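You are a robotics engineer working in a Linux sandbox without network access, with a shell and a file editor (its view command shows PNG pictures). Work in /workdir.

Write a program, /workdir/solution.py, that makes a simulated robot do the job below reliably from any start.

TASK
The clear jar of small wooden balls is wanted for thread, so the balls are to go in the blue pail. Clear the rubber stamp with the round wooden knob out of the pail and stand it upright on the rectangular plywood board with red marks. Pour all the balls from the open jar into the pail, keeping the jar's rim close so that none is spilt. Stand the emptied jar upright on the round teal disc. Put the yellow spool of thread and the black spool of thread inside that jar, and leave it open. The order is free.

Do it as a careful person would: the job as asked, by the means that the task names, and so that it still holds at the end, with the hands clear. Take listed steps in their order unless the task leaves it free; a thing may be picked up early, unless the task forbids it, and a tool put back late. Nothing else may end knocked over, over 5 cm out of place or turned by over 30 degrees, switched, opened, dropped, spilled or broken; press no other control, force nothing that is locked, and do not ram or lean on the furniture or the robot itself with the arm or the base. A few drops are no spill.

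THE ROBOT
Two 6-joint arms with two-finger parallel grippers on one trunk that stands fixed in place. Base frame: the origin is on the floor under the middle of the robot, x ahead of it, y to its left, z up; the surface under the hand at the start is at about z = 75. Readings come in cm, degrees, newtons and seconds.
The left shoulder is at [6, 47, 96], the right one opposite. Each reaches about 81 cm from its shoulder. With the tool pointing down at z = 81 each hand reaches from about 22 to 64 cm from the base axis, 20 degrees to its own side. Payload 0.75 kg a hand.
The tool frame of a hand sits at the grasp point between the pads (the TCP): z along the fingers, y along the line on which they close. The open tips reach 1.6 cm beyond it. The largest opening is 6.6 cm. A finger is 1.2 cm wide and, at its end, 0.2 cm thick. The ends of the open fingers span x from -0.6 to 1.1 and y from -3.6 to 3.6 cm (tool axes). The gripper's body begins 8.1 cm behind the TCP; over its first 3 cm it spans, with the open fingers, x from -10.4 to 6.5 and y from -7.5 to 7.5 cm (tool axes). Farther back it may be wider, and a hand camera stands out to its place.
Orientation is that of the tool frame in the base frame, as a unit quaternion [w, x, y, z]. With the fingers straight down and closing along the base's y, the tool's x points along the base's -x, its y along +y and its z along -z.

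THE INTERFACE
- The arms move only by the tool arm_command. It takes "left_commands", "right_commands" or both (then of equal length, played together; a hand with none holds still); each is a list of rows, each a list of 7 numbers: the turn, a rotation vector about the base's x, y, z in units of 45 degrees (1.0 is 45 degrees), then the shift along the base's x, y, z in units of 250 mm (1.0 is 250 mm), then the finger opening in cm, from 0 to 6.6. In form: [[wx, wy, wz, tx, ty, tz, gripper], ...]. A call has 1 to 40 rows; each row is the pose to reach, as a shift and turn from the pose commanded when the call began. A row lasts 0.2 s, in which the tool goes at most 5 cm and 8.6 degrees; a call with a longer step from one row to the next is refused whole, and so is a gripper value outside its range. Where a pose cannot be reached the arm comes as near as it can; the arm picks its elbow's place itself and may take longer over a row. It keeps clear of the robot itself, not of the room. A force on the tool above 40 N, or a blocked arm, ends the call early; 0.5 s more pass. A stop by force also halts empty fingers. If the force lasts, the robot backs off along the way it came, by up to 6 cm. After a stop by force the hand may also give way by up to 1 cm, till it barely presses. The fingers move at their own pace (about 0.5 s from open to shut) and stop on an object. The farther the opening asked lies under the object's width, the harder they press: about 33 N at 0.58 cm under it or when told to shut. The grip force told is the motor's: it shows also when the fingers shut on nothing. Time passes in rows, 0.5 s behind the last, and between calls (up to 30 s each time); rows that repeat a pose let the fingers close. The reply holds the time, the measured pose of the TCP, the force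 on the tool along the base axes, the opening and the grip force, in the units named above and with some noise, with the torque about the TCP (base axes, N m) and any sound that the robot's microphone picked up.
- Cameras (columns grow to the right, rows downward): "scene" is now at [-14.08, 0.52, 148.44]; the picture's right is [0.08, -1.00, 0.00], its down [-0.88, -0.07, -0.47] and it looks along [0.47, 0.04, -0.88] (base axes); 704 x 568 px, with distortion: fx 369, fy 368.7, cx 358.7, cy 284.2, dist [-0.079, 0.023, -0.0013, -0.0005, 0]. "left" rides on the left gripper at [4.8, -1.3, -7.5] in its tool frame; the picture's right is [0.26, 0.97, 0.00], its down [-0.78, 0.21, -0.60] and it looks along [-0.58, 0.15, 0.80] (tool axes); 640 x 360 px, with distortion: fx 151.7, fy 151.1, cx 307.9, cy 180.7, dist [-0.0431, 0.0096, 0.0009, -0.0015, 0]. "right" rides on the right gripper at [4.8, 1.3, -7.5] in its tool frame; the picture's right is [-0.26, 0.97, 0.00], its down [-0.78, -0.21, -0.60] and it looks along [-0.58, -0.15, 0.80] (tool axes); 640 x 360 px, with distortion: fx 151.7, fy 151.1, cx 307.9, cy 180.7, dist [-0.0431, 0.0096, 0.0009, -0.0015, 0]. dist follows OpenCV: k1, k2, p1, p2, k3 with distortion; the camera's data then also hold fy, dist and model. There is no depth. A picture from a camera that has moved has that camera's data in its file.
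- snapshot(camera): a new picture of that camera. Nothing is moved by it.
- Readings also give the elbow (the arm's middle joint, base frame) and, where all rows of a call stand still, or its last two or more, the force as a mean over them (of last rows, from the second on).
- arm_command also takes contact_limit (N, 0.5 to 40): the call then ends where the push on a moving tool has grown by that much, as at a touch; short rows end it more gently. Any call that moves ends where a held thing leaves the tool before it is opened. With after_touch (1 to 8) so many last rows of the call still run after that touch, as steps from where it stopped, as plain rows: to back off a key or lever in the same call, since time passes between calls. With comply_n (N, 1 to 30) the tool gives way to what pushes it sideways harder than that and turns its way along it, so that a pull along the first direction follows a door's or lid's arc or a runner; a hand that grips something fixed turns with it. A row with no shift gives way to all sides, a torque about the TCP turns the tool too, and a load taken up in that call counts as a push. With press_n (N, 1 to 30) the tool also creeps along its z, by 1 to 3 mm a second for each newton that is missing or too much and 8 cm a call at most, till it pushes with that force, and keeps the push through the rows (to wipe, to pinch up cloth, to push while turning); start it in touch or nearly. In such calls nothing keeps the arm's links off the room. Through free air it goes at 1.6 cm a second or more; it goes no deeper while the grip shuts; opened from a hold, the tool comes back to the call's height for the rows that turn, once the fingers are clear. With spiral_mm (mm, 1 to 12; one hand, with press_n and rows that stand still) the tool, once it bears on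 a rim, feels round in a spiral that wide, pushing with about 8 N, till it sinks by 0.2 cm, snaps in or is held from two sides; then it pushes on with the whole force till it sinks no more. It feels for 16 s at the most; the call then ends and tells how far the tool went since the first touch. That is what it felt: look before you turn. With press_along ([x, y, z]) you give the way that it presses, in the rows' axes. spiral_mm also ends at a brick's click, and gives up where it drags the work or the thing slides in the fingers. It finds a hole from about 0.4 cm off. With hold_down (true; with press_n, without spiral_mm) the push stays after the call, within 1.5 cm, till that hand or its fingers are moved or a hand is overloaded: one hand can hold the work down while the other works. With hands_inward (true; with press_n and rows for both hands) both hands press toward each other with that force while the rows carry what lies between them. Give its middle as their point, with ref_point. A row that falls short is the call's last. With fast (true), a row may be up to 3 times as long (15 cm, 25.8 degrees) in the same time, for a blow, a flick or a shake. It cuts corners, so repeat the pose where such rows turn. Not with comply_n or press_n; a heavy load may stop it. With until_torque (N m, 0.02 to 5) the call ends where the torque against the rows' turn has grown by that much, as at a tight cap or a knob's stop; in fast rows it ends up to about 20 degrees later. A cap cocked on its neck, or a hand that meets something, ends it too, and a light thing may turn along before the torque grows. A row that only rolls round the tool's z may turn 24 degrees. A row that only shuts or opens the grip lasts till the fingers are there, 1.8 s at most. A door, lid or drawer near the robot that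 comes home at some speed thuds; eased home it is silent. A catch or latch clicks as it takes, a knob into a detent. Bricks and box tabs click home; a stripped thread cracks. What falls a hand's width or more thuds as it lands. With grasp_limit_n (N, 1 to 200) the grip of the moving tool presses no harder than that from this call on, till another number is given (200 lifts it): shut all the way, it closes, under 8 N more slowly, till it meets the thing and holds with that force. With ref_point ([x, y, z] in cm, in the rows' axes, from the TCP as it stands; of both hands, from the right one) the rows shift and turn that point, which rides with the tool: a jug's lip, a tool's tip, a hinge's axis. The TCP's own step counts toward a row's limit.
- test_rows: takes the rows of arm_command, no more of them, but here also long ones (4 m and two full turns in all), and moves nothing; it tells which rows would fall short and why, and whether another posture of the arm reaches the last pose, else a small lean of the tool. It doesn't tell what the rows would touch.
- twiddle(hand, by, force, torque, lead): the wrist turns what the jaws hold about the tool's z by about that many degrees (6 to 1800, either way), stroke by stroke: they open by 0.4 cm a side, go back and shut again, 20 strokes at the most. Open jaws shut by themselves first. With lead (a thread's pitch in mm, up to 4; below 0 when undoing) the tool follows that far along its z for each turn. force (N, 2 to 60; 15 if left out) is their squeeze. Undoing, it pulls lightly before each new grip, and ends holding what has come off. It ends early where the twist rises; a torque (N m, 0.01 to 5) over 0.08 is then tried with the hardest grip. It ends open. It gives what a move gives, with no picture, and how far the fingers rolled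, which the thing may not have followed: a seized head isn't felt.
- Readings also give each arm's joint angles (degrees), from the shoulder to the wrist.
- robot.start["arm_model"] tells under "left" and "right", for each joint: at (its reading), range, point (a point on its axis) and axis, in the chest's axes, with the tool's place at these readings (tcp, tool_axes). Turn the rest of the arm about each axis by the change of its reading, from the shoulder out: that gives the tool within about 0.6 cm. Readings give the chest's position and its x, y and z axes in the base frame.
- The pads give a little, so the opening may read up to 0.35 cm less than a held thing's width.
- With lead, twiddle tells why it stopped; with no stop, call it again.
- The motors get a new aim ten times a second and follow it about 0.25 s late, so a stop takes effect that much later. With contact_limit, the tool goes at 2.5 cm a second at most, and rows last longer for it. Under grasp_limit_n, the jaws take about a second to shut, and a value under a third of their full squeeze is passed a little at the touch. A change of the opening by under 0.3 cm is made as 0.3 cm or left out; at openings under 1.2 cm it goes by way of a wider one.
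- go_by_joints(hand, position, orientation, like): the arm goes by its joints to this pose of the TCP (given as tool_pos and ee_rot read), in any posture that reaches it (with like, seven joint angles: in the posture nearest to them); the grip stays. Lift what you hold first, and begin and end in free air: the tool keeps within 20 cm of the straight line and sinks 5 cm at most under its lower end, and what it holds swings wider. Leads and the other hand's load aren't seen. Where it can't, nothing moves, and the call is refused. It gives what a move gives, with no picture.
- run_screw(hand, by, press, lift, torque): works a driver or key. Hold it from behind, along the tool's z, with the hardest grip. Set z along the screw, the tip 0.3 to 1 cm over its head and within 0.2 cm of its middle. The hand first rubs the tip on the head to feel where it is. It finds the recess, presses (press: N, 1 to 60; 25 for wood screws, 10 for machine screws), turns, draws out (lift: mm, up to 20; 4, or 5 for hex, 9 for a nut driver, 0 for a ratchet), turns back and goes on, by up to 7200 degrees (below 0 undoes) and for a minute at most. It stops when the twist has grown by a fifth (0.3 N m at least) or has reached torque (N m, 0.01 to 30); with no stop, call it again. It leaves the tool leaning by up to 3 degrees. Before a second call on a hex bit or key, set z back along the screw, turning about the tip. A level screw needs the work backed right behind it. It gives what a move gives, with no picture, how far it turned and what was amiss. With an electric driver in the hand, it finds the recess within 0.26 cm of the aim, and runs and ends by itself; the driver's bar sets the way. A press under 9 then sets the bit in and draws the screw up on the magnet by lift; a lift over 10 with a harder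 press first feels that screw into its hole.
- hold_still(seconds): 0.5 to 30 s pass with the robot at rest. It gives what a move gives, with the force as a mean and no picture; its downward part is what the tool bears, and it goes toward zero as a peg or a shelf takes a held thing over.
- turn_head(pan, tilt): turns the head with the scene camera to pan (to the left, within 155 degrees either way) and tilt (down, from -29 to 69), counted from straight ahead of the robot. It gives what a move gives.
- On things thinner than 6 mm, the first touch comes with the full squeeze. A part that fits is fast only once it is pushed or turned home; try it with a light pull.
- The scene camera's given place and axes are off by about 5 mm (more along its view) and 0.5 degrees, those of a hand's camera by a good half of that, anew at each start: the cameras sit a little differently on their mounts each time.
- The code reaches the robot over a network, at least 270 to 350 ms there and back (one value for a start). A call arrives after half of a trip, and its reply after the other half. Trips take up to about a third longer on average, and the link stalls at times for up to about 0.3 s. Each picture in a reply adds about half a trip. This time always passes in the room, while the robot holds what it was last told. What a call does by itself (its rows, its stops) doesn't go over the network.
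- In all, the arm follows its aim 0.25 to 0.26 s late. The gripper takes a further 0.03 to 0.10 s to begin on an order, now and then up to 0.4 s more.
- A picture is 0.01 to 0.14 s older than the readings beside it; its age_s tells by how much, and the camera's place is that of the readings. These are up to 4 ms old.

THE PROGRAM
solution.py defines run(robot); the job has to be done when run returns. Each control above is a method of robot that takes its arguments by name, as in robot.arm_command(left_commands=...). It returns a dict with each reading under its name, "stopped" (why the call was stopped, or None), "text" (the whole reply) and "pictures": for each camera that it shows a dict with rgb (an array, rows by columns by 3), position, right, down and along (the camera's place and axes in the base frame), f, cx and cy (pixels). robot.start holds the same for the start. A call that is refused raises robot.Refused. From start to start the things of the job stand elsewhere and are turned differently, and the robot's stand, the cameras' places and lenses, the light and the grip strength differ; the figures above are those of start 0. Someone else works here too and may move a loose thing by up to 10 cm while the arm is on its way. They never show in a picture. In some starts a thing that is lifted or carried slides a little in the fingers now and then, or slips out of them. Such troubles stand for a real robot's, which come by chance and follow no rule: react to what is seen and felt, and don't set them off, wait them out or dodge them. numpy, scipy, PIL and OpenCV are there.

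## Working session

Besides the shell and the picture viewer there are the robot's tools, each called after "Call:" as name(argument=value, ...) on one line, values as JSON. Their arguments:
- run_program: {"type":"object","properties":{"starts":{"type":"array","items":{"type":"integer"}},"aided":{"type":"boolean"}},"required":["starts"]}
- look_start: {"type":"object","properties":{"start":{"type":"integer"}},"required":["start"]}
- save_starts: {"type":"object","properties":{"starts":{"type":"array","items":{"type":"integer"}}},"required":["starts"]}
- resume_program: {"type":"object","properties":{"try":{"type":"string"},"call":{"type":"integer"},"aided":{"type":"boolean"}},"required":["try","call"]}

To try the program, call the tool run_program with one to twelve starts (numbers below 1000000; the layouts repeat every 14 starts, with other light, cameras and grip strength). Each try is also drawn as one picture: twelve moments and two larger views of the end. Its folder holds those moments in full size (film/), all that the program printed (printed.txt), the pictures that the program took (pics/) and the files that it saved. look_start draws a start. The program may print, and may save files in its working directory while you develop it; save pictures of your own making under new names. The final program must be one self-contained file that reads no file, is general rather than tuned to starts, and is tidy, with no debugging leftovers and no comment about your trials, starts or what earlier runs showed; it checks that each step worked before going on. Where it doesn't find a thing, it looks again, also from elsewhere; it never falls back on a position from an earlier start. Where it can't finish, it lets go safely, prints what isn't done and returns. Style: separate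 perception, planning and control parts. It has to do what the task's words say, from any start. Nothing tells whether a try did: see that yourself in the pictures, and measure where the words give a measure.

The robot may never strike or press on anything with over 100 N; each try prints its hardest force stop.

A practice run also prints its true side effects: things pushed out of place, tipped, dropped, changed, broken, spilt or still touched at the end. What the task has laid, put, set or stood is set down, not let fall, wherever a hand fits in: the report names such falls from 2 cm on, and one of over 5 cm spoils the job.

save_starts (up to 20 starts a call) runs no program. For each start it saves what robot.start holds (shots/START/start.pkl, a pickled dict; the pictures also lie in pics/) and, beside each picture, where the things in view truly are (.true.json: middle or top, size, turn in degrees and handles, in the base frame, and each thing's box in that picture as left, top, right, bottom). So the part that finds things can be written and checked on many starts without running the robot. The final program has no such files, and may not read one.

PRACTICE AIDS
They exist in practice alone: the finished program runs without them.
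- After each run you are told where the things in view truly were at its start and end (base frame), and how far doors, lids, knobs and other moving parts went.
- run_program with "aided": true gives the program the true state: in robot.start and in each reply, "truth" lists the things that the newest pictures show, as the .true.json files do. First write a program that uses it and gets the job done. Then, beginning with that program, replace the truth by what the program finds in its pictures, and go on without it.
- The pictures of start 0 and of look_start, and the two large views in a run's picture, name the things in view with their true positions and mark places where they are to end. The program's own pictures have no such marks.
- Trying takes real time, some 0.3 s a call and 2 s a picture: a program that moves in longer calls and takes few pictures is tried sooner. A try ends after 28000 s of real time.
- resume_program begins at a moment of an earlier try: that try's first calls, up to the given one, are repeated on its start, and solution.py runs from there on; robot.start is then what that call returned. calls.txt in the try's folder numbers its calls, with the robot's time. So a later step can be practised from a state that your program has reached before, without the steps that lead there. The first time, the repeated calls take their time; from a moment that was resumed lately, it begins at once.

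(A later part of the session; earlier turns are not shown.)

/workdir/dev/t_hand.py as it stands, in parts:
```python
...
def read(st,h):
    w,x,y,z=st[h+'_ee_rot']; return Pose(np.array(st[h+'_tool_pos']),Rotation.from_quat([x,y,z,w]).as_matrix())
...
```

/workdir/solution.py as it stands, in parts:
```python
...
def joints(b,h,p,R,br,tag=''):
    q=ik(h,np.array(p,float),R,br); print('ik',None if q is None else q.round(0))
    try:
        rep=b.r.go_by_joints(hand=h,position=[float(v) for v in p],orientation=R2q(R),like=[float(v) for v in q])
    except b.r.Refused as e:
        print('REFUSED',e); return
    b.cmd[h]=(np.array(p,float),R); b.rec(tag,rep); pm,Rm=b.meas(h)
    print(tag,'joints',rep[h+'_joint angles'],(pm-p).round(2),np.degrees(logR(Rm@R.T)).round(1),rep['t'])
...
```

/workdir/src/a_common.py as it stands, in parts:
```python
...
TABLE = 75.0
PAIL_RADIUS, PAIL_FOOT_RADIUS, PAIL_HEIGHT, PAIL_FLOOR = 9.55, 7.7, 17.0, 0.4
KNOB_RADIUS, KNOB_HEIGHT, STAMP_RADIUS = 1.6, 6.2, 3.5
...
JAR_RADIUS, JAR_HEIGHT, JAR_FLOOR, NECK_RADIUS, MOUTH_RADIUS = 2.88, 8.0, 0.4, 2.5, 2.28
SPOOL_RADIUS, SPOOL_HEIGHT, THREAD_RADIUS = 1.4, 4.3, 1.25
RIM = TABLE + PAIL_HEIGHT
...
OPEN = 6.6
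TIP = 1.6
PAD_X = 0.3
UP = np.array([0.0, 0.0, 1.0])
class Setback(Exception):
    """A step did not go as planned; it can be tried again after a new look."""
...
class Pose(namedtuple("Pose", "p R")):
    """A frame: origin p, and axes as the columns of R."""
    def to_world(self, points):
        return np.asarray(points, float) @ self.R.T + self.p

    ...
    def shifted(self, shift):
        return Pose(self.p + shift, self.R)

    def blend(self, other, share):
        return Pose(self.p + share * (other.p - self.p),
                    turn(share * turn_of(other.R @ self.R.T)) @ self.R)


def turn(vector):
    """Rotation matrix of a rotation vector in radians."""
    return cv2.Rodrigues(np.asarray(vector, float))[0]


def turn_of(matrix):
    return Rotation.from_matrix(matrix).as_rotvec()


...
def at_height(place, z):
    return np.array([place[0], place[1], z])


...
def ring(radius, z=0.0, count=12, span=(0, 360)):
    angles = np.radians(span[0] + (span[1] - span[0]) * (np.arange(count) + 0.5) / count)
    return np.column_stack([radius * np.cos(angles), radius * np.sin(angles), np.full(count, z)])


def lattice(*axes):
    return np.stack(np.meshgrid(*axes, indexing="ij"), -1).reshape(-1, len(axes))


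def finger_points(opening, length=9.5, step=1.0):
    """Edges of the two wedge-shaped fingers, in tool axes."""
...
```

View /tmp/m.png

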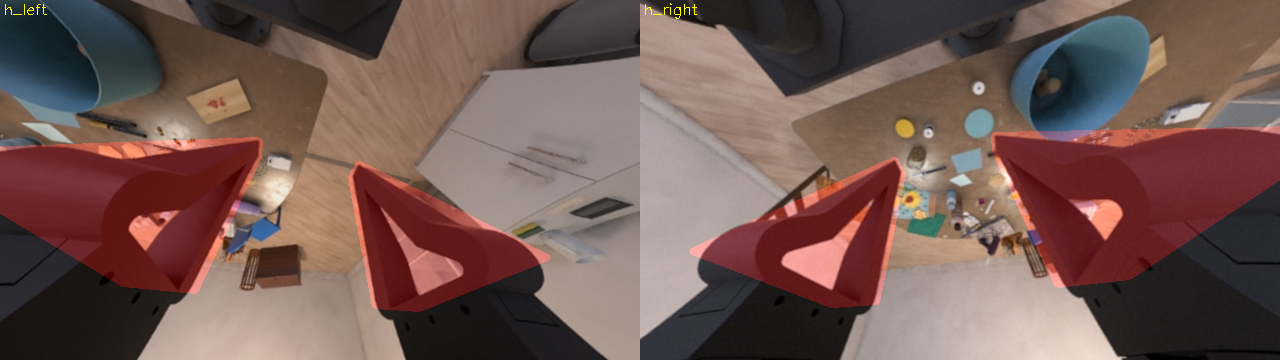

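```bash
cd /workdir && cat > src/c_planning.py <<'EOF'

# ======================================================================================
# Planning
# ======================================================================================

SHOULDERS = {"left": np.array([6.0, 47.0, 96.0]), "right": np.array([6.0, -47.0, 96.0])}
UPPER_ARM, UPPER_ARM_BEND, FOREARM, HAND_LENGTH = 30.59, np.radians(11.24), 30.0, 19.98
JOINT_RANGES = np.array([(-175, 175), (-104, 70), (34, 178), (-175, 175), (-105, 126), (-175, 175)])

# The wrist is bent one way to reach down and the other way to reach ahead.
DOWN, AHEAD = 1, -1

# Radius and height of what stands in the hand's way, besides the pail.
SHAPES = {"stamp": (STAMP_RADIUS, KNOB_HEIGHT + KNOB_RADIUS), "jar": (JAR_RADIUS, JAR_HEIGHT),
          "yellow": (SPOOL_RADIUS, SPOOL_HEIGHT), "black": (SPOOL_RADIUS, SPOOL_HEIGHT)}
AMPLE = 2.5

# Roll and pitch of the tool while pouring; the dip keeps the gripper's body above the pail's rim.
POUR_TURNS = ((0, 5), (45, 15), (75, 25), (100, 30), (125, 30), (150, 25), (165, 14), (172, 2))
POUR_SETBACK = 2.7


class Grip(namedtuple("Grip", "name wrist pitch foot")):
    """A way to hold an upright thing: the tool's pitch, and the thing's foot in tool axes."""

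    def tool_pose(self, place, heading):
        axes = tool_axes(heading, self.pitch)
        return Pose(place - axes @ self.foot, axes)

    def load(self):
        """The held thing's frame in tool axes."""
        return Pose(self.foot, tool_axes(0, self.pitch).T)

    def outline(self):
        radius, height = SHAPES[self.name]
        return self.load().to_world(np.vstack([ring(radius, z) for z in np.linspace(0, height, 5)]))


def grips(name, wrist, pitches, height, depth):
    """Grips that put the point at this height on the thing's axis this far along the fingers."""
    return [Grip(name, wrist, pitch, np.array([PAD_X, 0, depth]) - height * tool_axes(0, pitch)[2])
            for pitch in pitches]


def tool_axes(heading, pitch, roll=0.0):
    """Fingers toward the heading, pitched below the level, closing sideways unless rolled."""
    return (turn(np.radians(heading) * UP) @ turn([0, np.radians(90 + pitch), 0])
            @ turn(np.radians(roll) * UP))


def heading_of(pose):
    return np.degrees(np.arctan2(-pose.R[0, 1], pose.R[1, 1]))


def pitch_of(pose):
    return np.degrees(np.arctan2(-pose.R[2, 2], -pose.R[2, 0]))


def bearing(hand, place):
    offset = place - SHOULDERS[hand]
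    return np.degrees(np.arctan2(offset[1], offset[0]))


def hand_points(opening):
    """The outline of fingers, rail, camera bracket, hand camera and wrist, in tool axes."""
    return np.vstack([
        finger_points(opening, step=1.35),
        lattice([-1.8, 1.8], np.linspace(-7.5, 7.5, 11), [-8.1, -10.3]),
        lattice([-4.0, 2.8], np.linspace(-3, 3, 5), [-8.1, -10.3]),
        lattice(np.linspace(-10.6, -5.0, 5), np.linspace(-2.9, 2.9, 5), [-9.5]),
        lattice([-11.7], np.linspace(-2.9, 2.9, 5), [-11.0, -12.4, -13.7]),
        lattice([4.3, 6.5], np.linspace(-2.5, 2.5, 4), [-7.1, -9.3]),
        *[ring(3.5, z) for z in np.arange(-24.0, -11.0, 2.0)]])


def joint_angles(hand, wrist, pose):
    """The six joint angles for a tool pose; a pose out of reach gives the stretched arm."""
    reach = pose.p - HAND_LENGTH * pose.R[:, 2] - SHOULDERS[hand]
    length = np.clip(np.linalg.norm(reach), 1.0, UPPER_ARM + FOREARM - 0.01)
    yaw, lean = np.arctan2(reach[1], reach[0]), np.arctan2(np.hypot(*reach[:2]), reach[2])
    upper = lean - np.arccos((UPPER_ARM ** 2 + length ** 2 - FOREARM ** 2) / (2 * UPPER_ARM * length))
    fore = lean + np.arccos((FOREARM ** 2 + length ** 2 - UPPER_ARM ** 2) / (2 * FOREARM * length))
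    rest = (turn(yaw * UP) @ turn([0, fore, 0])).T @ pose.R
    side = 1 if hand == "right" else -1
    return np.degrees([side * yaw, upper - UPPER_ARM_BEND, fore - upper + UPPER_ARM_BEND,
                       side * np.arctan2(wrist * rest[1, 2], wrist * rest[0, 2]),
                       wrist * np.arccos(np.clip(rest[2, 2], -1, 1)),
                       side * np.arctan2(wrist * rest[2, 1], -wrist * rest[2, 0])])


def steps(poses, length=3.0, angle=6.0):
    """The way through these poses in short steps, without the first pose."""
    path = []
    for start, end in zip(poses, poses[1:]):
        count = int(np.ceil(max(np.linalg.norm(end.p - start.p) / length, 1e-3,
                                np.degrees(np.linalg.norm(turn_of(end.R @ start.R.T))) / angle)))
        path += [start.blend(end, (k + 1) / count) for k in range(count)]
    return path


def ease(hand, wrist, path):
    """Degrees that the joints keep from their limits, from a straight wrist and from a flip."""
    angles = np.array([joint_angles(hand, wrist, pose) for pose in path])
    return min((angles - JOINT_RANGES[:, 0]).min(), (JOINT_RANGES[:, 1] - angles).min(),
               np.abs(angles[:, 4]).min() - 12, 60 - np.abs(np.diff(angles, axis=0)).max(initial=0))


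def room(outline, path, things):
    """The least gap along a path between points that ride on the tool and the things."""
    points = np.vstack([pose.to_world(outline) for pose in path])
    gap = points[:, 2].min() - TABLE + 0.5
    for name, foot in things.items():
        out, up = np.hypot(*(points - foot)[:, :2].T), points[:, 2] - foot[2]
        if name == "pail":
            wall = np.interp(up, [0, PAIL_HEIGHT], [PAIL_FOOT_RADIUS, PAIL_RADIUS])
            gap = min(gap, np.hypot(out - wall, np.maximum(up - PAIL_HEIGHT, 0)).min())
        elif name in SHAPES:
            beyond = np.maximum(np.column_stack([out, up]) - SHAPES[name], 0)
            gap = min(gap, np.linalg.norm(beyond, axis=1).min())
    return gap


def without(things, *names):
    return {name: place for name, place in things.items() if name not in names}


def merit(hand, wrist, outline, path, things):
    """How good a path is; below zero it is too tight for the hand or for the joints."""
    gap, spare = room(outline, path, things), ease(hand, wrist, path)
    if gap < 0.9 or spare < 0:
        return -1.0
    return min(gap, AMPLE) + min(spare, 10) / 20


def best_reach(hand, grip, place, opening, things):
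    """Merit and pose of the best heading from which to have the grip on a thing at this place."""
    outline, options = hand_points(opening), []
    for swing in range(-120, 121, 10):
        pose = grip.tool_pose(place, bearing(hand, place) + swing)
        back = -8 * pose.R[:, 2] if grip.wrist == AHEAD else 2 * UP
        path = steps([pose.shifted(back), pose]) + steps([pose, leaned_back(
            hand, grip.wrist, pose.shifted(9 * UP))])
        options.append((merit(hand, grip.wrist, outline, path, things) - abs(swing) / 150, pose))
    return max(options, key=lambda option: option[0])


def plan_reach(hand, grip, place, opening, things):
    score, pose = best_reach(hand, grip, place, opening, things)
    if score < 0:
        raise Setback(f"there is no room for the hand with the {grip.name}")
    return pose


def choose_grip(hand, candidates, opening, *sites):
    """The grip that suits all sites (place, things around it); earlier candidates are preferred."""
    scores = [min(best_reach(hand, grip, place, opening, things)[0] for place, things in sites)
              - 0.15 * rank for rank, grip in enumerate(candidates)]
    return candidates[int(np.argmax(scores))]


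def leaned_back(hand, wrist, pose):
    """The pose, with the fingers raised as far as is needed to reach it with ease."""
    for lean in range(0, 50, 3):
        leaned = Pose(pose.p, pose.R @ turn([0, -np.radians(lean), 0]))
        if ease(hand, wrist, [leaned]) > 6 and abs(joint_angles(hand, wrist, leaned)[3]) < 75:
            return leaned
    return pose


def plan_route(hand, wrist, outline, start, goal, things):
    """Up, across at the lowest height that clears everything, and down."""
    lowest = max(start.p[2], goal.p[2])
    for height in lowest + np.arange(0, 32, 2):
        across = [leaned_back(hand, wrist, Pose(at_height(pose.p, height), pose.R))
                  for pose in (start, goal)]
        path = across[:1] + steps(across)
        if room(outline, path, things) >= AMPLE and ease(hand, wrist, path) >= 0:
            return across + [goal]
    raise Setback("there is no free way for the hand")


def plan_pour(hand, grip, things):
    """Tool poses that turn the jar over, its lip as low over the pail as the hand allows."""
    pail = things["pail"]
    mouth = grip.load().to_world(ring(MOUTH_RADIUS, JAR_HEIGHT, 24))
    outline = np.vstack([hand_points(2 * JAR_RADIUS), grip.outline()])

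    def pouring(heading, pitch, roll):
        axes = tool_axes(heading, pitch, roll)
        lip = min(mouth @ axes.T, key=lambda point: point[2])
        over = pail - POUR_SETBACK * tool_axes(heading, 0)[:, 2]
        for height in RIM + np.arange(0, 16, 0.5):
            pose = Pose(at_height(over, height) - lip, axes)
            if room(outline, [pose], things) >= (2.0 if roll else AMPLE + 0.5):
                break
        return pose

    options = []
    for swing, sense in lattice(np.arange(-50, 51, 10), [-1, 1]):
        poses = [pouring(bearing(hand, pail) + swing, pitch, sense * roll) for roll, pitch in POUR_TURNS]
        spare = ease(hand, AHEAD, poses[:1] + steps(poses))
        options.append((min(spare, 12) - abs(swing) / 20, poses))
    score, poses = max(options, key=lambda option: option[0])
    if score < -2:
        raise Setback("the arm cannot turn the jar over the pail")
    return poses
EOF
cat > dev/t_plan.py <<'EOF'
import json,pickle,sys,time,collections
exec(''.join(open('src/'+f).read() for f in ('a_common.py','b_perception.py','c_planning.py')))
np.set_printoptions(suppress=True,linewidth=200,precision=1)
def layout(s):
    T=json.load(open(f'shots/{s}/pics/000_scene.true.json'))['things']; th={}
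    sp=['yellow','black']
    for t in T:
        n={'slop pail':'pail','plywood offcut':'board','teal wooden round':'disc','craft ball jar':'jar'}.get(t['name'])
        if t['name']=='thread spool': n=sp.pop(0)
        if n: th[n]=at_height(t['centre'],TABLE+{'board':.6,'disc':.5}.get(n,0))
    return th
def desc(hand,g,pose,op,th,place):
    return 'pitch %d swing %4.0f room %.1f q %s'%(g.pitch,heading_of(pose)-bearing(hand,place),room(hand_points(op),[pose],th),joint_angles(hand,g.wrist,pose).round(0))
if __name__=='__main__':
  for s in range(14):
    th=layout(s); t=time.time(); print('==',s,{k:v[:2] for k,v in th.items()})
    st=th['pail']+PAIL_FLOOR*UP
    g=choose_grip('left',grips('stamp',DOWN,(81,74,67,60),KNOB_HEIGHT,0.8),5,(st,th),(th['board'],th))
    for pl in (st,th['board']): print(' stamp',desc('left',g,plan_reach('left',g,pl,5,th),5,th,pl))
    o=without(th,'jar')
    g=choose_grip('right',grips('jar',AHEAD,(30,35,40,45),4.5,-0.7),OPEN,(th['jar'],o),(th['disc'],o))
    for pl in (th['jar'],th['disc']): print(' jar  ',desc('right',g,plan_reach('right',g,pl,OPEN,o),OPEN,o,pl))
    P=plan_pour('right',g,o); out=np.vstack([hand_points(5.8),g.outline()]); mouth=g.load().to_world(ring(MOUTH_RADIUS,8,24))
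    print(' pour swing %.0f ease %.0f room %.1f'%(heading_of(P[0])-bearing('right',th['pail']),ease('right',AHEAD,steps(P)),room(out,steps(P),o)),'lip',np.array([p.to_world(mouth)[:,2].min()-RIM for p in P]),'tilt',np.degrees([np.arccos((p.R@g.load().R)[2,2]) for p in P]).round(0))
    if s==0:
        for p in P: print(joint_angles('right',AHEAD,p).round(0))
    a=plan_reach('right',g,th['jar'],OPEN,o).shifted(3*UP); b=plan_reach('right',g,th['disc'],OPEN,o).shifted(3*UP)
    for x,y in((a,P[0]),(P[0],b)):
        r=plan_route('right',AHEAD,out,x,y,o); print('  route z %.1f pitch %.0f %.0f ease %.0f room %.1f'%(r[0].p[2],pitch_of(r[0]),pitch_of(r[1]),ease('right',AHEAD,steps([x]+r)),room(out,steps([x]+r),o)))
    th['jar']=th['disc']
    for n in ('yellow','black'):
        drop=th['jar']+3.4*UP
        g=choose_grip('right',grips(n,DOWN,(90,82,74,66,58),SPOOL_HEIGHT,TIP-0.7),4.4,(th[n],without(th,n)),(drop,without(th,n,'jar')))
        print(' ',n,desc('right',g,plan_reach('right',g,th[n],4.4,without(th,n)),4.4,without(th,n),th[n]),'|',desc('right',g,plan_reach('right',g,drop,3,without(th,n,'jar')),3,without(th,n,'jar'),drop))
    print(' t %.1f'%(time.time()-t))
EOF
python3 dev/t_plan.py
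```

```text
== 0 {'board': array([38.2, 24.9]), 'jar': array([ 44.6, -37.4]), 'pail': array([33.3,  2.9]), 'disc': array([ 40.1, -15. ]), 'yellow': array([ 29.7, -14. ]), 'black': array([ 37.5, -30.6])}
 stamp pitch 81 swing    0 room 1.3 q [58. 36. 82. -0. 52.  0.]
 stamp pitch 81 swing    0 room 6.0 q [ 34.  17. 117.   0.  38.  -0.]
 jar   pitch 35 swing   20 room 3.0 q [  2.  27. 140. -38. -44.  10.]
 jar   pitch 35 swing   20 room 2.8 q [ 34.  31. 126. -44. -36.  20.]
 pour swing -20 ease 14 room 1.9 lip [10.5  7.5  5.   3.   1.5  1.   1.   3. ] tilt [ 30.  45.  64.  81.  97. 114. 129. 142.]
[ 70.  22. 107.  44. -43. -33.]
[ 75.  22. 104.  64. -37.  -4.]
[ 74.  22. 100.  85. -29.   6.]
[ 73.  22.  99.  96. -27.  20.]
[ 71.  22. 100.  93. -26.  47.]
[ 72.  21. 105.  76. -28.  89.]
[ 72.  22. 111.  52. -39. 129.]
[ 73.  22. 115.  41. -53. 145.]
  route z 100.8 pitch 23 5 ease 12 room 3.2
  route z 100.8 pitch 5 23 ease 11 room 3.3
  yellow pitch 66 swing  -30 room 2.7 q [ 61.  19. 123. -40.  23.  72.] | pitch 66 swing    0 room 4.1 q [ 43.  20. 111.   0.  25.   0.]
  black pitch 82 swing    0 room 4.0 q [ 28.  16. 125.   0.  31.   0.] | pitch 82 swing    0 room 2.6 q [43. 27. 96. -0. 49.  0.]
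 t 1.3
== 1 {'board': array([43.2, 33.9]), 'jar': array([ 54.5, -20.1]), 'pail': array([41.7,  8.9]), 'disc': array([45.5, -8.3]), 'yellow': array([37.4, -8. ]), 'black': array([ 41.5, -21. ])}
 stamp pitch 81 swing    0 room 1.3 q [47. 37. 81. -0. 53.  0.]
 stamp pitch 81 swing    0 room 6.4 q [ 19.  17. 116.   0.  38.  -0.]
 jar   pitch 30 swing   20 room 2.8 q [ 21.  41. 106. -47. -34.  27.]
 jar   pitch 30 swing   60 room 2.7 q [  27.   51.   82. -106.  -61.   55.]
 pour swing -20 ease 13 room 2.0 lip [11.   7.5  5.   3.   1.5  0.5  1.   2. ] tilt [ 25.  44.  66.  83. 100. 118. 134. 147.]
  route z 101.0 pitch 18 5 ease 10 room 3.4
  route z 101.0 pitch 5 -12 ease 16 room 2.6
  yellow pitch 66 swing  -30 room 2.9 q [ 57.  31. 100. -27.  31.  57.] | pitch 66 swing   -0 room 3.8 q [44. 33. 88. -0. 35.  0.]
  black pitch 82 swing    0 room 4.0 q [ 36.  27. 105.   0.  40.  -0.] | pitch 82 swing   10 room 2.8 q [ 44.  42.  68.   2.  62. -11.]
 t 1.4
== 2 {'board': array([45.9, 34.3]), 'jar': array([ 48.3, -33. ]), 'pail': array([36.5,  9.1]), 'disc': array([ 33.9, -10.7]), 'yellow': array([ 37.8, -22.3]), 'black': array([ 49.8, -24.1])}
 stamp pitch 81 swing    0 room 1.3 q [51. 31. 92. -0. 48.  0.]
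 stamp pitch 81 swing    0 room 6.4 q [ 18.  21. 110.  -0.  40.   0.]
 jar   pitch 30 swing    0 room 2.8 q [ 18.  31. 135.   0. -46.  -0.]
 jar   pitch 30 swing    0 room 3.2 q [ 52.  31. 132.   0. -43.  -0.]
 pour swing -20 ease 13 room 2.0 lip [11.   7.5  5.   3.   1.5  0.5  1.   2. ] tilt [ 25.  44.  66.  83. 100. 118. 134. 147.]
  route z 101.0 pitch 18 5 ease 10 room 3.3
  route z 101.0 pitch 5 18 ease 9 room 3.4
  yellow pitch 90 swing    0 room 4.1 q [ 38.  26. 107.  -0.  48.  -0.] | pitch 90 swing  -20 room 3.4 q [52. 30. 90. -0. 60. 20.]
  black pitch 90 swing    0 room 4.1 q [28. 40. 80. -0. 60.  0.] | pitch 90 swing  -20 room 3.4 q [52. 30. 90. -0. 60. 20.]
 t 1.3
== 3 {'board': array([37.7, 22.4]), 'jar': array([ 46.7, -28.1]), 'pail': array([42.,  2.]), 'disc': array([ 46. , -16.7]), 'yellow': array([ 29.4, -18. ]), 'black': array([ 33.5, -32.8])}
 stamp pitch 81 swing    0 room 1.3 q [51. 48. 61.  0. 62. -0.]
 stamp pitch 81 swing   -0 room 3.4 q [ 38.  18. 114.   0.  39.  -0.]
 jar   pitch 30 swing   30 room 2.8 q [ 10.  34. 127. -56. -47.  19.]
 jar   pitch 30 swing    0 room 3.3 q [ 37.  34. 123.  -0. -37.   0.]
 pour swing -20 ease 13 room 2.0 lip [11.   7.5  5.   3.   1.5  0.5  1.   2. ] tilt [ 25.  44.  66.  83. 100. 118. 134. 147.]
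  route z 101.0 pitch 15 5 ease 21 room 3.3
  route z 101.0 pitch 5 18 ease 8 room 3.4
  yellow pitch 82 swing    0 room 3.8 q [ 51.  18. 121.  -0.  33.  -0.] | pitch 82 swing    0 room 2.7 q [37. 32. 86.  0. 54. -0.]
  black pitch 90 swing    0 room 4.1 q [ 27.  13. 129.   0.  38.  -0.] | pitch 90 swing   10 room 2.5 q [ 37.  38.  76.   0.  66. -10.]
 t 1.5
== 4 {'board': array([35. , 40.4]), 'jar': array([ 48.4, -17. ]), 'pail': array([39.2, 17.2]), 'disc': array([43.2, -6.6]), 'yellow': array([ 30.9, -10.1]), 'black': array([ 40.8, -18.5])}
 stamp pitch 81 swing    0 room 1.3 q [ 42.  25. 103.  -0.  43.   0.]
 stamp pitch 81 swing    0 room 6.4 q [ 13.   3. 137.  -0.  30.   0.]
 jar   pitch 30 swing   80 room 2.3 q [  17.   56.   73. -119.  -78.   53.]
 jar   pitch 30 swing    0 room 2.4 q [ 47.  38. 111.   0. -30.   0.]
 pour swing 20 ease 9 room 2.0 lip [11.   7.5  5.   3.   1.5  0.5  1.   2. ] tilt [ 25.  44.  66.  83. 100. 118. 134. 147.]
  route z 101.0 pitch 30 5 ease 14 room 3.4
  route z 101.0 pitch 5 15 ease 9 room 3.2
  yellow pitch 90 swing    0 room 4.1 q [56. 32. 95. -0. 53.  0.] | pitch 90 swing    0 room 7.3 q [47. 48. 57. -0. 75. -0.]
  black pitch 90 swing    0 room 4.1 q [39. 33. 94. -0. 53.  0.] | pitch 90 swing    0 room 7.3 q [47. 48. 57. -0. 75. -0.]
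 t 1.4
== 5 {'board': array([46.5, 35.1]), 'jar': array([ 54.6, -21.9]), 'pail': array([40.6,  7.9]), 'disc': array([ 50.9, -10.2]), 'yellow': array([39.8, -6.6]), 'black': array([ 35.3, -17.9])}
 stamp pitch 81 swing    0 room 1.3 q [48. 37. 81.  0. 53. -0.]
 stamp pitch 81 swing    0 room 6.4 q [ 16.  21. 109.   0.  41.  -0.]
 jar   pitch 30 swing    0 room 2.8 q [ 27.  39. 112.   0. -31.  -0.]
 jar   pitch 30 swing   10 room 3.3 q [ 35.  42. 103. -28. -27.  18.]
 pour swing -20 ease 13 room 2.0 lip [11.   7.5  5.   3.   1.5  0.5  1.   2. ] tilt [ 25.  44.  66.  83. 100. 118. 134. 147.]
  route z 101.0 pitch 15 5 ease 10 room 3.3
  route z 101.0 pitch 5 18 ease 6 room 3.5
  yellow pitch 58 swing   30 room 2.2 q [ 43.  34.  99.  44.  28. -73.] | pitch 58 swing    0 room 5.0 q [39. 35. 88. -0. 25.  0.]
  black pitch 82 swing    0 room 4.0 q [ 45.  23. 111.   0.  37.  -0.] | pitch 82 swing    0 room 3.8 q [39. 48. 56. -0. 67.  0.]
 t 1.5
== 6 {'board': array([35.7, 35.8]), 'jar': array([ 49.1, -22.6]), 'pail': array([36. , 17.5]), 'disc': array([ 44.4, -10.2]), 'yellow': array([ 30.4, -10.5]), 'black': array([ 38.3, -23.2])}
 stamp pitch 81 swing    0 room 1.3 q [ 45.  21. 110.  -0.  40.   0.]
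 stamp pitch 81 swing  -10 room 2.6 q [ 20.   6. 133.   3.  32. -14.]
 jar   pitch 30 swing   40 room 2.6 q [ 13.  39. 111. -76. -48.  34.]
 jar   pitch 30 swing  -10 room 3.3 q [ 48.  37. 115.  23. -33. -12.]
 pour swing -20 ease 13 room 2.0 lip [11.   7.5  5.   3.   1.5  0.5  1.   2. ] tilt [ 25.  44.  66.  83. 100. 118. 134. 147.]
  route z 101.0 pitch 6 5 ease 16 room 3.2
  route z 101.0 pitch 5 21 ease 6 room 3.4
  yellow pitch 90 swing    0 room 4.1 q [56. 31. 97.  0. 52. -0.] | pitch 90 swing    0 room 8.0 q [44. 44. 65. -0. 72.  0.]
  black pitch 90 swing    0 room 4.1 q [ 36.  26. 107.   0.  47.   0.] | pitch 90 swing    0 room 8.0 q [44. 44. 65. -0. 72.  0.]
 t 1.4
== 7 {'board': array([41. , 35.1]), 'jar': array([ 50.2, -34. ]), 'pail': array([36.5, 12.2]), 'disc': array([ 40.3, -12.4]), 'yellow': array([29.2, -4.3]), 'black': array([ 33.7, -23.3])}
 stamp pitch 81 swing   -0 room 1.3 q [49. 27. 99.  0. 45. -0.]
 stamp pitch 81 swing    0 room 6.4 q [ 19.  14. 122.  -0.  36.   0.]
 jar   pitch 30 swing    0 room 2.8 q [ 16.  32. 131.  -0. -44.   0.]
 jar   pitch 30 swing  -20 room 2.9 q [ 55.  34. 123.  41. -41. -17.]
 pour swing -20 ease 13 room 2.0 lip [11.   7.5  5.   3.   1.5  0.5  1.   2. ] tilt [ 25.  44.  66.  83. 100. 118. 134. 147.]
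  route z 101.0 pitch 18 5 ease 9 room 3.3
  route z 101.0 pitch 5 21 ease 19 room 3.4
  yellow pitch 66 swing    0 room 3.0 q [ 61.  28. 107.  -0.  21.   0.] | pitch 66 swing   -0 room 7.8 q [ 45.  23. 106.  -0.  27.   0.]
  black pitch 90 swing    0 room 4.1 q [ 41.  21. 116.   0.  43.  -0.] | pitch 90 swing   -0 room 8.0 q [45. 35. 81.  0. 64.  0.]
 t 1.3
== 8 {'board': array([43.9, 35.1]), 'jar': array([ 49.3, -29.3]), 'pail': array([42.,  7.]), 'disc': array([ 46.3, -10.5]), 'yellow': array([ 38.6, -24.5]), 'black': array([37.5, -7.1])}
 stamp pitch 81 swing    0 room 1.3 q [48. 40. 76.  0. 55. -0.]
 stamp pitch 81 swing    0 room 6.4 q [ 17.  18. 115.  -0.  38.   0.]
 jar   pitch 30 swing   10 room 2.6 q [ 17.  33. 129. -20. -43.   7.]
 jar   pitch 30 swing   40 room 3.3 q [ 28.  43. 100. -82. -45.  44.]
 pour swing -20 ease 13 room 2.0 lip [11.   7.5  5.   3.   1.5  0.5  1.   2. ] tilt [ 25.  44.  66.  83. 100. 118. 134. 147.]
  route z 101.0 pitch 21 5 ease 8 room 3.3
  route z 101.0 pitch 5 6 ease 19 room 3.2
  yellow pitch 82 swing    0 room 4.0 q [ 35.  21. 115.   0.  35.  -0.] | pitch 82 swing   10 room 2.8 q [ 42.  40.  71.   2.  60. -11.]
  black pitch 58 swing   20 room 2.3 q [ 47.  30. 106.  44.  19. -64.] | pitch 58 swing  -10 room 3.4 q [ 45.  29.  98. -18.  22.  27.]
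 t 1.4
== 9 {'board': array([45.6, 31.6]), 'jar': array([ 52.6, -23.4]), 'pail': array([47.,  7.]), 'disc': array([ 49.8, -12.1]), 'yellow': array([ 37.1, -21.9]), 'black': array([ 39.5, -12.2])}
 stamp pitch 81 swing    0 room 1.3 q [44. 47. 62.  0. 62.  0.]
 stamp pitch 81 swing    0 room 6.4 q [ 21.  22. 109.  -0.  41.   0.]
 jar   pitch 30 swing    0 room 2.8 q [ 27.  37. 118.  -0. -34.   0.]
 jar   pitch 30 swing   30 room 2.5 q [ 27.  43. 101. -68. -38.  39.]
 pour swing -20 ease 13 room 2.0 lip [11.   7.5  5.   3.   1.5  0.5  1.   2. ] tilt [ 25.  44.  66.  83. 100. 118. 134. 147.]
  route z 101.0 pitch 18 5 ease 6 room 3.4
  route z 101.0 pitch 5 12 ease 13 room 3.3
  yellow pitch 90 swing    0 room 4.1 q [ 39.  25. 107.   0.  47.  -0.] | pitch 90 swing   10 room 2.9 q [ 39.  51.  52.   0.  78. -10.]
  black pitch 90 swing  -30 room 4.0 q [46. 38. 84. -0. 58. 30.] | pitch 90 swing   10 room 2.9 q [ 39.  51.  52.   0.  78. -10.]
 t 1.5
== 10 {'board': array([40. , 39.3]), 'jar': array([ 49.3, -32.7]), 'pail': array([42., 12.]), 'disc': array([45.4, -5.3]), 'yellow': array([36. , -4.7]), 'black': array([ 32.6, -16.2])}
 stamp pitch 81 swing    0 room 1.3 q [44. 34. 88. -0. 50.  0.]
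 stamp pitch 81 swing   -0 room 6.4 q [ 13.  11. 126.  -0.  34.   0.]
 jar   pitch 30 swing    0 room 2.8 q [ 18.  32. 132.   0. -44.  -0.]
 jar   pitch 30 swing   30 room 3.0 q [ 36.  44.  97. -70. -37.  43.]
 pour swing -20 ease 13 room 2.0 lip [11.   7.5  5.   3.   1.5  0.5  1.   2. ] tilt [ 25.  44.  66.  83. 100. 118. 134. 147.]
  route z 101.0 pitch 18 5 ease 10 room 3.3
  route z 101.0 pitch 5 12 ease 12 room 3.3
  yellow pitch 66 swing   10 room 2.7 q [ 53.  32.  98.  11.  26. -21.] | pitch 66 swing    0 room 4.3 q [47. 37. 81. -0. 38.  0.]
  black pitch 82 swing    0 room 4.0 q [ 49.  23. 113.   0.  37.   0.] | pitch 82 swing   10 room 3.0 q [ 46.  47.  59.   2.  66. -11.]
 t 1.5
== 11 {'board': array([51.1, 41.6]), 'jar': array([ 50.9, -19.8]), 'pail': array([47., 12.]), 'disc': array([47.8, -4.8]), 'yellow': array([ 35.2, -10. ]), 'black': array([ 44. , -17.7])}
 stamp pitch 81 swing    0 room 1.3 q [40. 40. 75.  0. 55. -0.]
 stamp pitch 81 swing   -0 room 6.4 q [  7.  26. 101.  -0.  44.   0.]
 jar   pitch 30 swing   50 room 1.7 q [ 14.  45.  97. -93. -53.  45.]
 jar   pitch 30 swing   60 room 3.3 q [  30.   58.   67. -109.  -62.   64.]
 pour swing -20 ease 12 room 2.0 lip [11.   7.5  5.   3.   1.5  0.5  1.   2. ] tilt [ 25.  44.  66.  83. 100. 118. 134. 147.]
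  route z 101.0 pitch -3 5 ease 14 room 3.0
  route z 101.0 pitch 5 -12 ease 13 room 2.7
  yellow pitch 82 swing    0 room 4.0 q [52. 32. 96. -0. 44. -0.] | pitch 82 swing   10 room 2.7 q [ 45.  52.  49.   2.  71. -11.]
  black pitch 82 swing   -0 room 4.0 q [38. 33. 94.  0. 45.  0.] | pitch 82 swing   10 room 2.7 q [ 45.  52.  49.   2.  71. -11.]
 t 1.6
== 12 {'board': array([34.9, 28.7]), 'jar': array([ 49.2, -35.2]), 'pail': array([39.7,  5.1]), 'disc': array([ 47.6, -19. ]), 'yellow': array([ 38.8, -12.9]), 'black': array([ 34.6, -25.1])}
 stamp pitch 81 swing    0 room 1.3 q [51. 40. 76. -0. 55. -0.]
 stamp pitch 81 swing    0 room 6.4 q [ 32.  10. 128.  -0.  33.  -0.]
 jar   pitch 30 swing    0 room 2.8 q [ 15.  32. 134.  -0. -46.   0.]
 jar   pitch 30 swing   20 room 3.3 q [ 25.  35. 119. -42. -39.  19.]
 pour swing -20 ease 13 room 2.0 lip [11.   7.5  5.   3.   1.5  0.5  1.   2. ] tilt [ 25.  44.  66.  83. 100. 118. 134. 147.]
  route z 101.0 pitch 18 5 ease 10 room 3.3
  route z 101.0 pitch 5 21 ease 11 room 3.4
  yellow pitch 74 swing  -20 room 3.2 q [ 49.  29. 103. -11.  34.  31.] | pitch 74 swing    0 room 7.9 q [34. 28. 95.  0. 41. -0.]
  black pitch 90 swing    0 room 4.1 q [ 37.  20. 117.   0.  43.   0.] | pitch 90 swing    0 room 8.0 q [34. 37. 76. -0. 66. -0.]
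 t 1.5
== 13 {'board': array([40.6, 24. ]), 'jar': array([ 45.4, -39.3]), 'pail': array([32.6,  2.5]), 'disc': array([ 42.2, -22.9]), 'yellow': array([ 29.4, -17.2]), 'black': array([ 28.8, -31.9])}
 stamp pitch 81 swing    0 room 1.3 q [59. 36. 82.  0. 52.  0.]
 stamp pitch 81 swing    0 room 6.1 q [ 34.  20. 111.   0.  40.  -0.]
 jar   pitch 30 swing    0 room 2.8 q [ 11.  29. 144.   0. -53.  -0.]
 jar   pitch 30 swing  -20 room 3.3 q [ 45.  31. 134.  38. -47. -11.]
 pour swing -20 ease 14 room 2.0 lip [11.   7.5  5.   3.   1.5  0.5  1.   2. ] tilt [ 25.  44.  66.  83. 100. 118. 134. 147.]
  route z 101.0 pitch 18 5 ease 10 room 3.3
  route z 101.0 pitch 5 21 ease 21 room 3.4
  yellow pitch 90 swing  -20 room 2.7 q [ 52.  23. 113.  -0.  45.  20.] | pitch 90 swing    0 room 8.0 q [34. 26. 97. -0. 57.  0.]
  black pitch 90 swing    0 room 4.1 q [ 34.   9. 136.  -0.  35.   0.] | pitch 90 swing    0 room 8.0 q [34. 26. 97. -0. 57.  0.]
 t 1.5
```

```bash
cd /workdir && python3 - <<'EOF'
import re
s=open('src/c_planning.py').read()
a=s.index('def merit('); b=s.index('def plan_reach(')
s=s[:a]+'''def best_reach(hand, grip, place, opening, things):
    """Merit and pose of the best heading for the grip at this place; below zero it is too tight."""
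    outline, options = hand_points(opening), []
    for swing in range(-120, 121, 10):
        pose = grip.tool_pose(place, bearing(hand, place) + swing)
        back = pose.shifted(-8 * pose.R[:, 2] if grip.wrist == AHEAD else 3 * UP)
        gap = room(outline, steps([back, pose, pose.shifted(9 * UP)]), things)
        spare = ease(hand, grip.wrist, [back, pose, pose.shifted(3 * UP)])
        merit = min(gap, 2.0) + min(spare, 10) / 20 - abs(swing) / 150
        options.append((merit if gap >= 0.8 and spare >= 0 else -1.0, pose))
    return max(options, key=lambda option: option[0])


'''+s[b:]
a=s.index('def leaned_back('); b=s.index('def plan_pour(')
s=s[:a]+'''def plan_route(hand, wrist, outline, start, goal, things):
    """Up, across at the lowest height that clears everything, and down.

    Up there the fingers are raised as far as the joints need it.
    """
    steepest = max(pitch_of(start), pitch_of(goal))
    for height in max(start.p[2], goal.p[2]) + np.arange(0, 32, 2):
        for pitch in steepest - np.arange(0, 42, 3):
            across = [Pose(at_height(pose.p, height), tool_axes(heading_of(pose), min(pitch_of(pose), pitch)))
                      for pose in (start, goal)]
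            if (ease(hand, wrist, across) >= 3
                    and ease(hand, wrist, steps([start, *across, goal])[1:]) >= -3):
                if room(outline, across[:1] + steps(across), things) >= AMPLE:
                    return across + [goal]
                break
    raise Setback("there is no free way for the hand")


'''+s[b:]
s=s.replace('''    gap = points[:, 2].min() - TABLE + 0.5
''','''    gap = min(points[:, 2].min() - TABLE,
              np.maximum(CLUTTER_FROM - points[:, 0], points[:, 2] - CLUTTER_TOP).min())
''')
s=s.replace('AMPLE = 2.5\n','AMPLE = 2.5\n\n# The back of the table holds tall things that are no part of the job.\nCLUTTER_FROM, CLUTTER_TOP = 63.0, 93.0\n')
open('src/c_planning.py','w').write(s)
EOF
python3 dev/t_plan.py | grep -v "stamp\|^\[" | cut -c1-170
```

```text
== 0 {'board': array([38.2, 24.9]), 'jar': array([ 44.6, -37.4]), 'pail': array([33.3,  2.9]), 'disc': array([ 40.1, -15. ]), 'yellow': array([ 29.7, -14. ]), 'black': ar
 jar   pitch 35 swing   10 room 2.1 q [  8.  26. 142. -19. -44.   5.]
 jar   pitch 35 swing  -10 room 2.1 q [ 48.  30. 128.  22. -34. -10.]
 pour swing -20 ease 14 room 1.9 lip [10.5  7.5  5.   3.   1.5  1.   1.   3. ] tilt [ 30.  45.  64.  81.  97. 114. 129. 142.]Traceback (most recent call last):
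  File "/workdir/dev/t_plan.py", line 29, in <module>
    r=plan_route('right',AHEAD,out,x,y,o); print('  route z %.1f pitch %.0f %.0f ease %.0f room %.1f'%(r[0].p[2],pitch_of(r[0]),pitch_of(r[1]),ease('right',AHEAD,steps([x]+r)),room(out,steps([x]+r),o)))
  File "<string>", line 675, in plan_route
Setback: there is no free way for the hand
```

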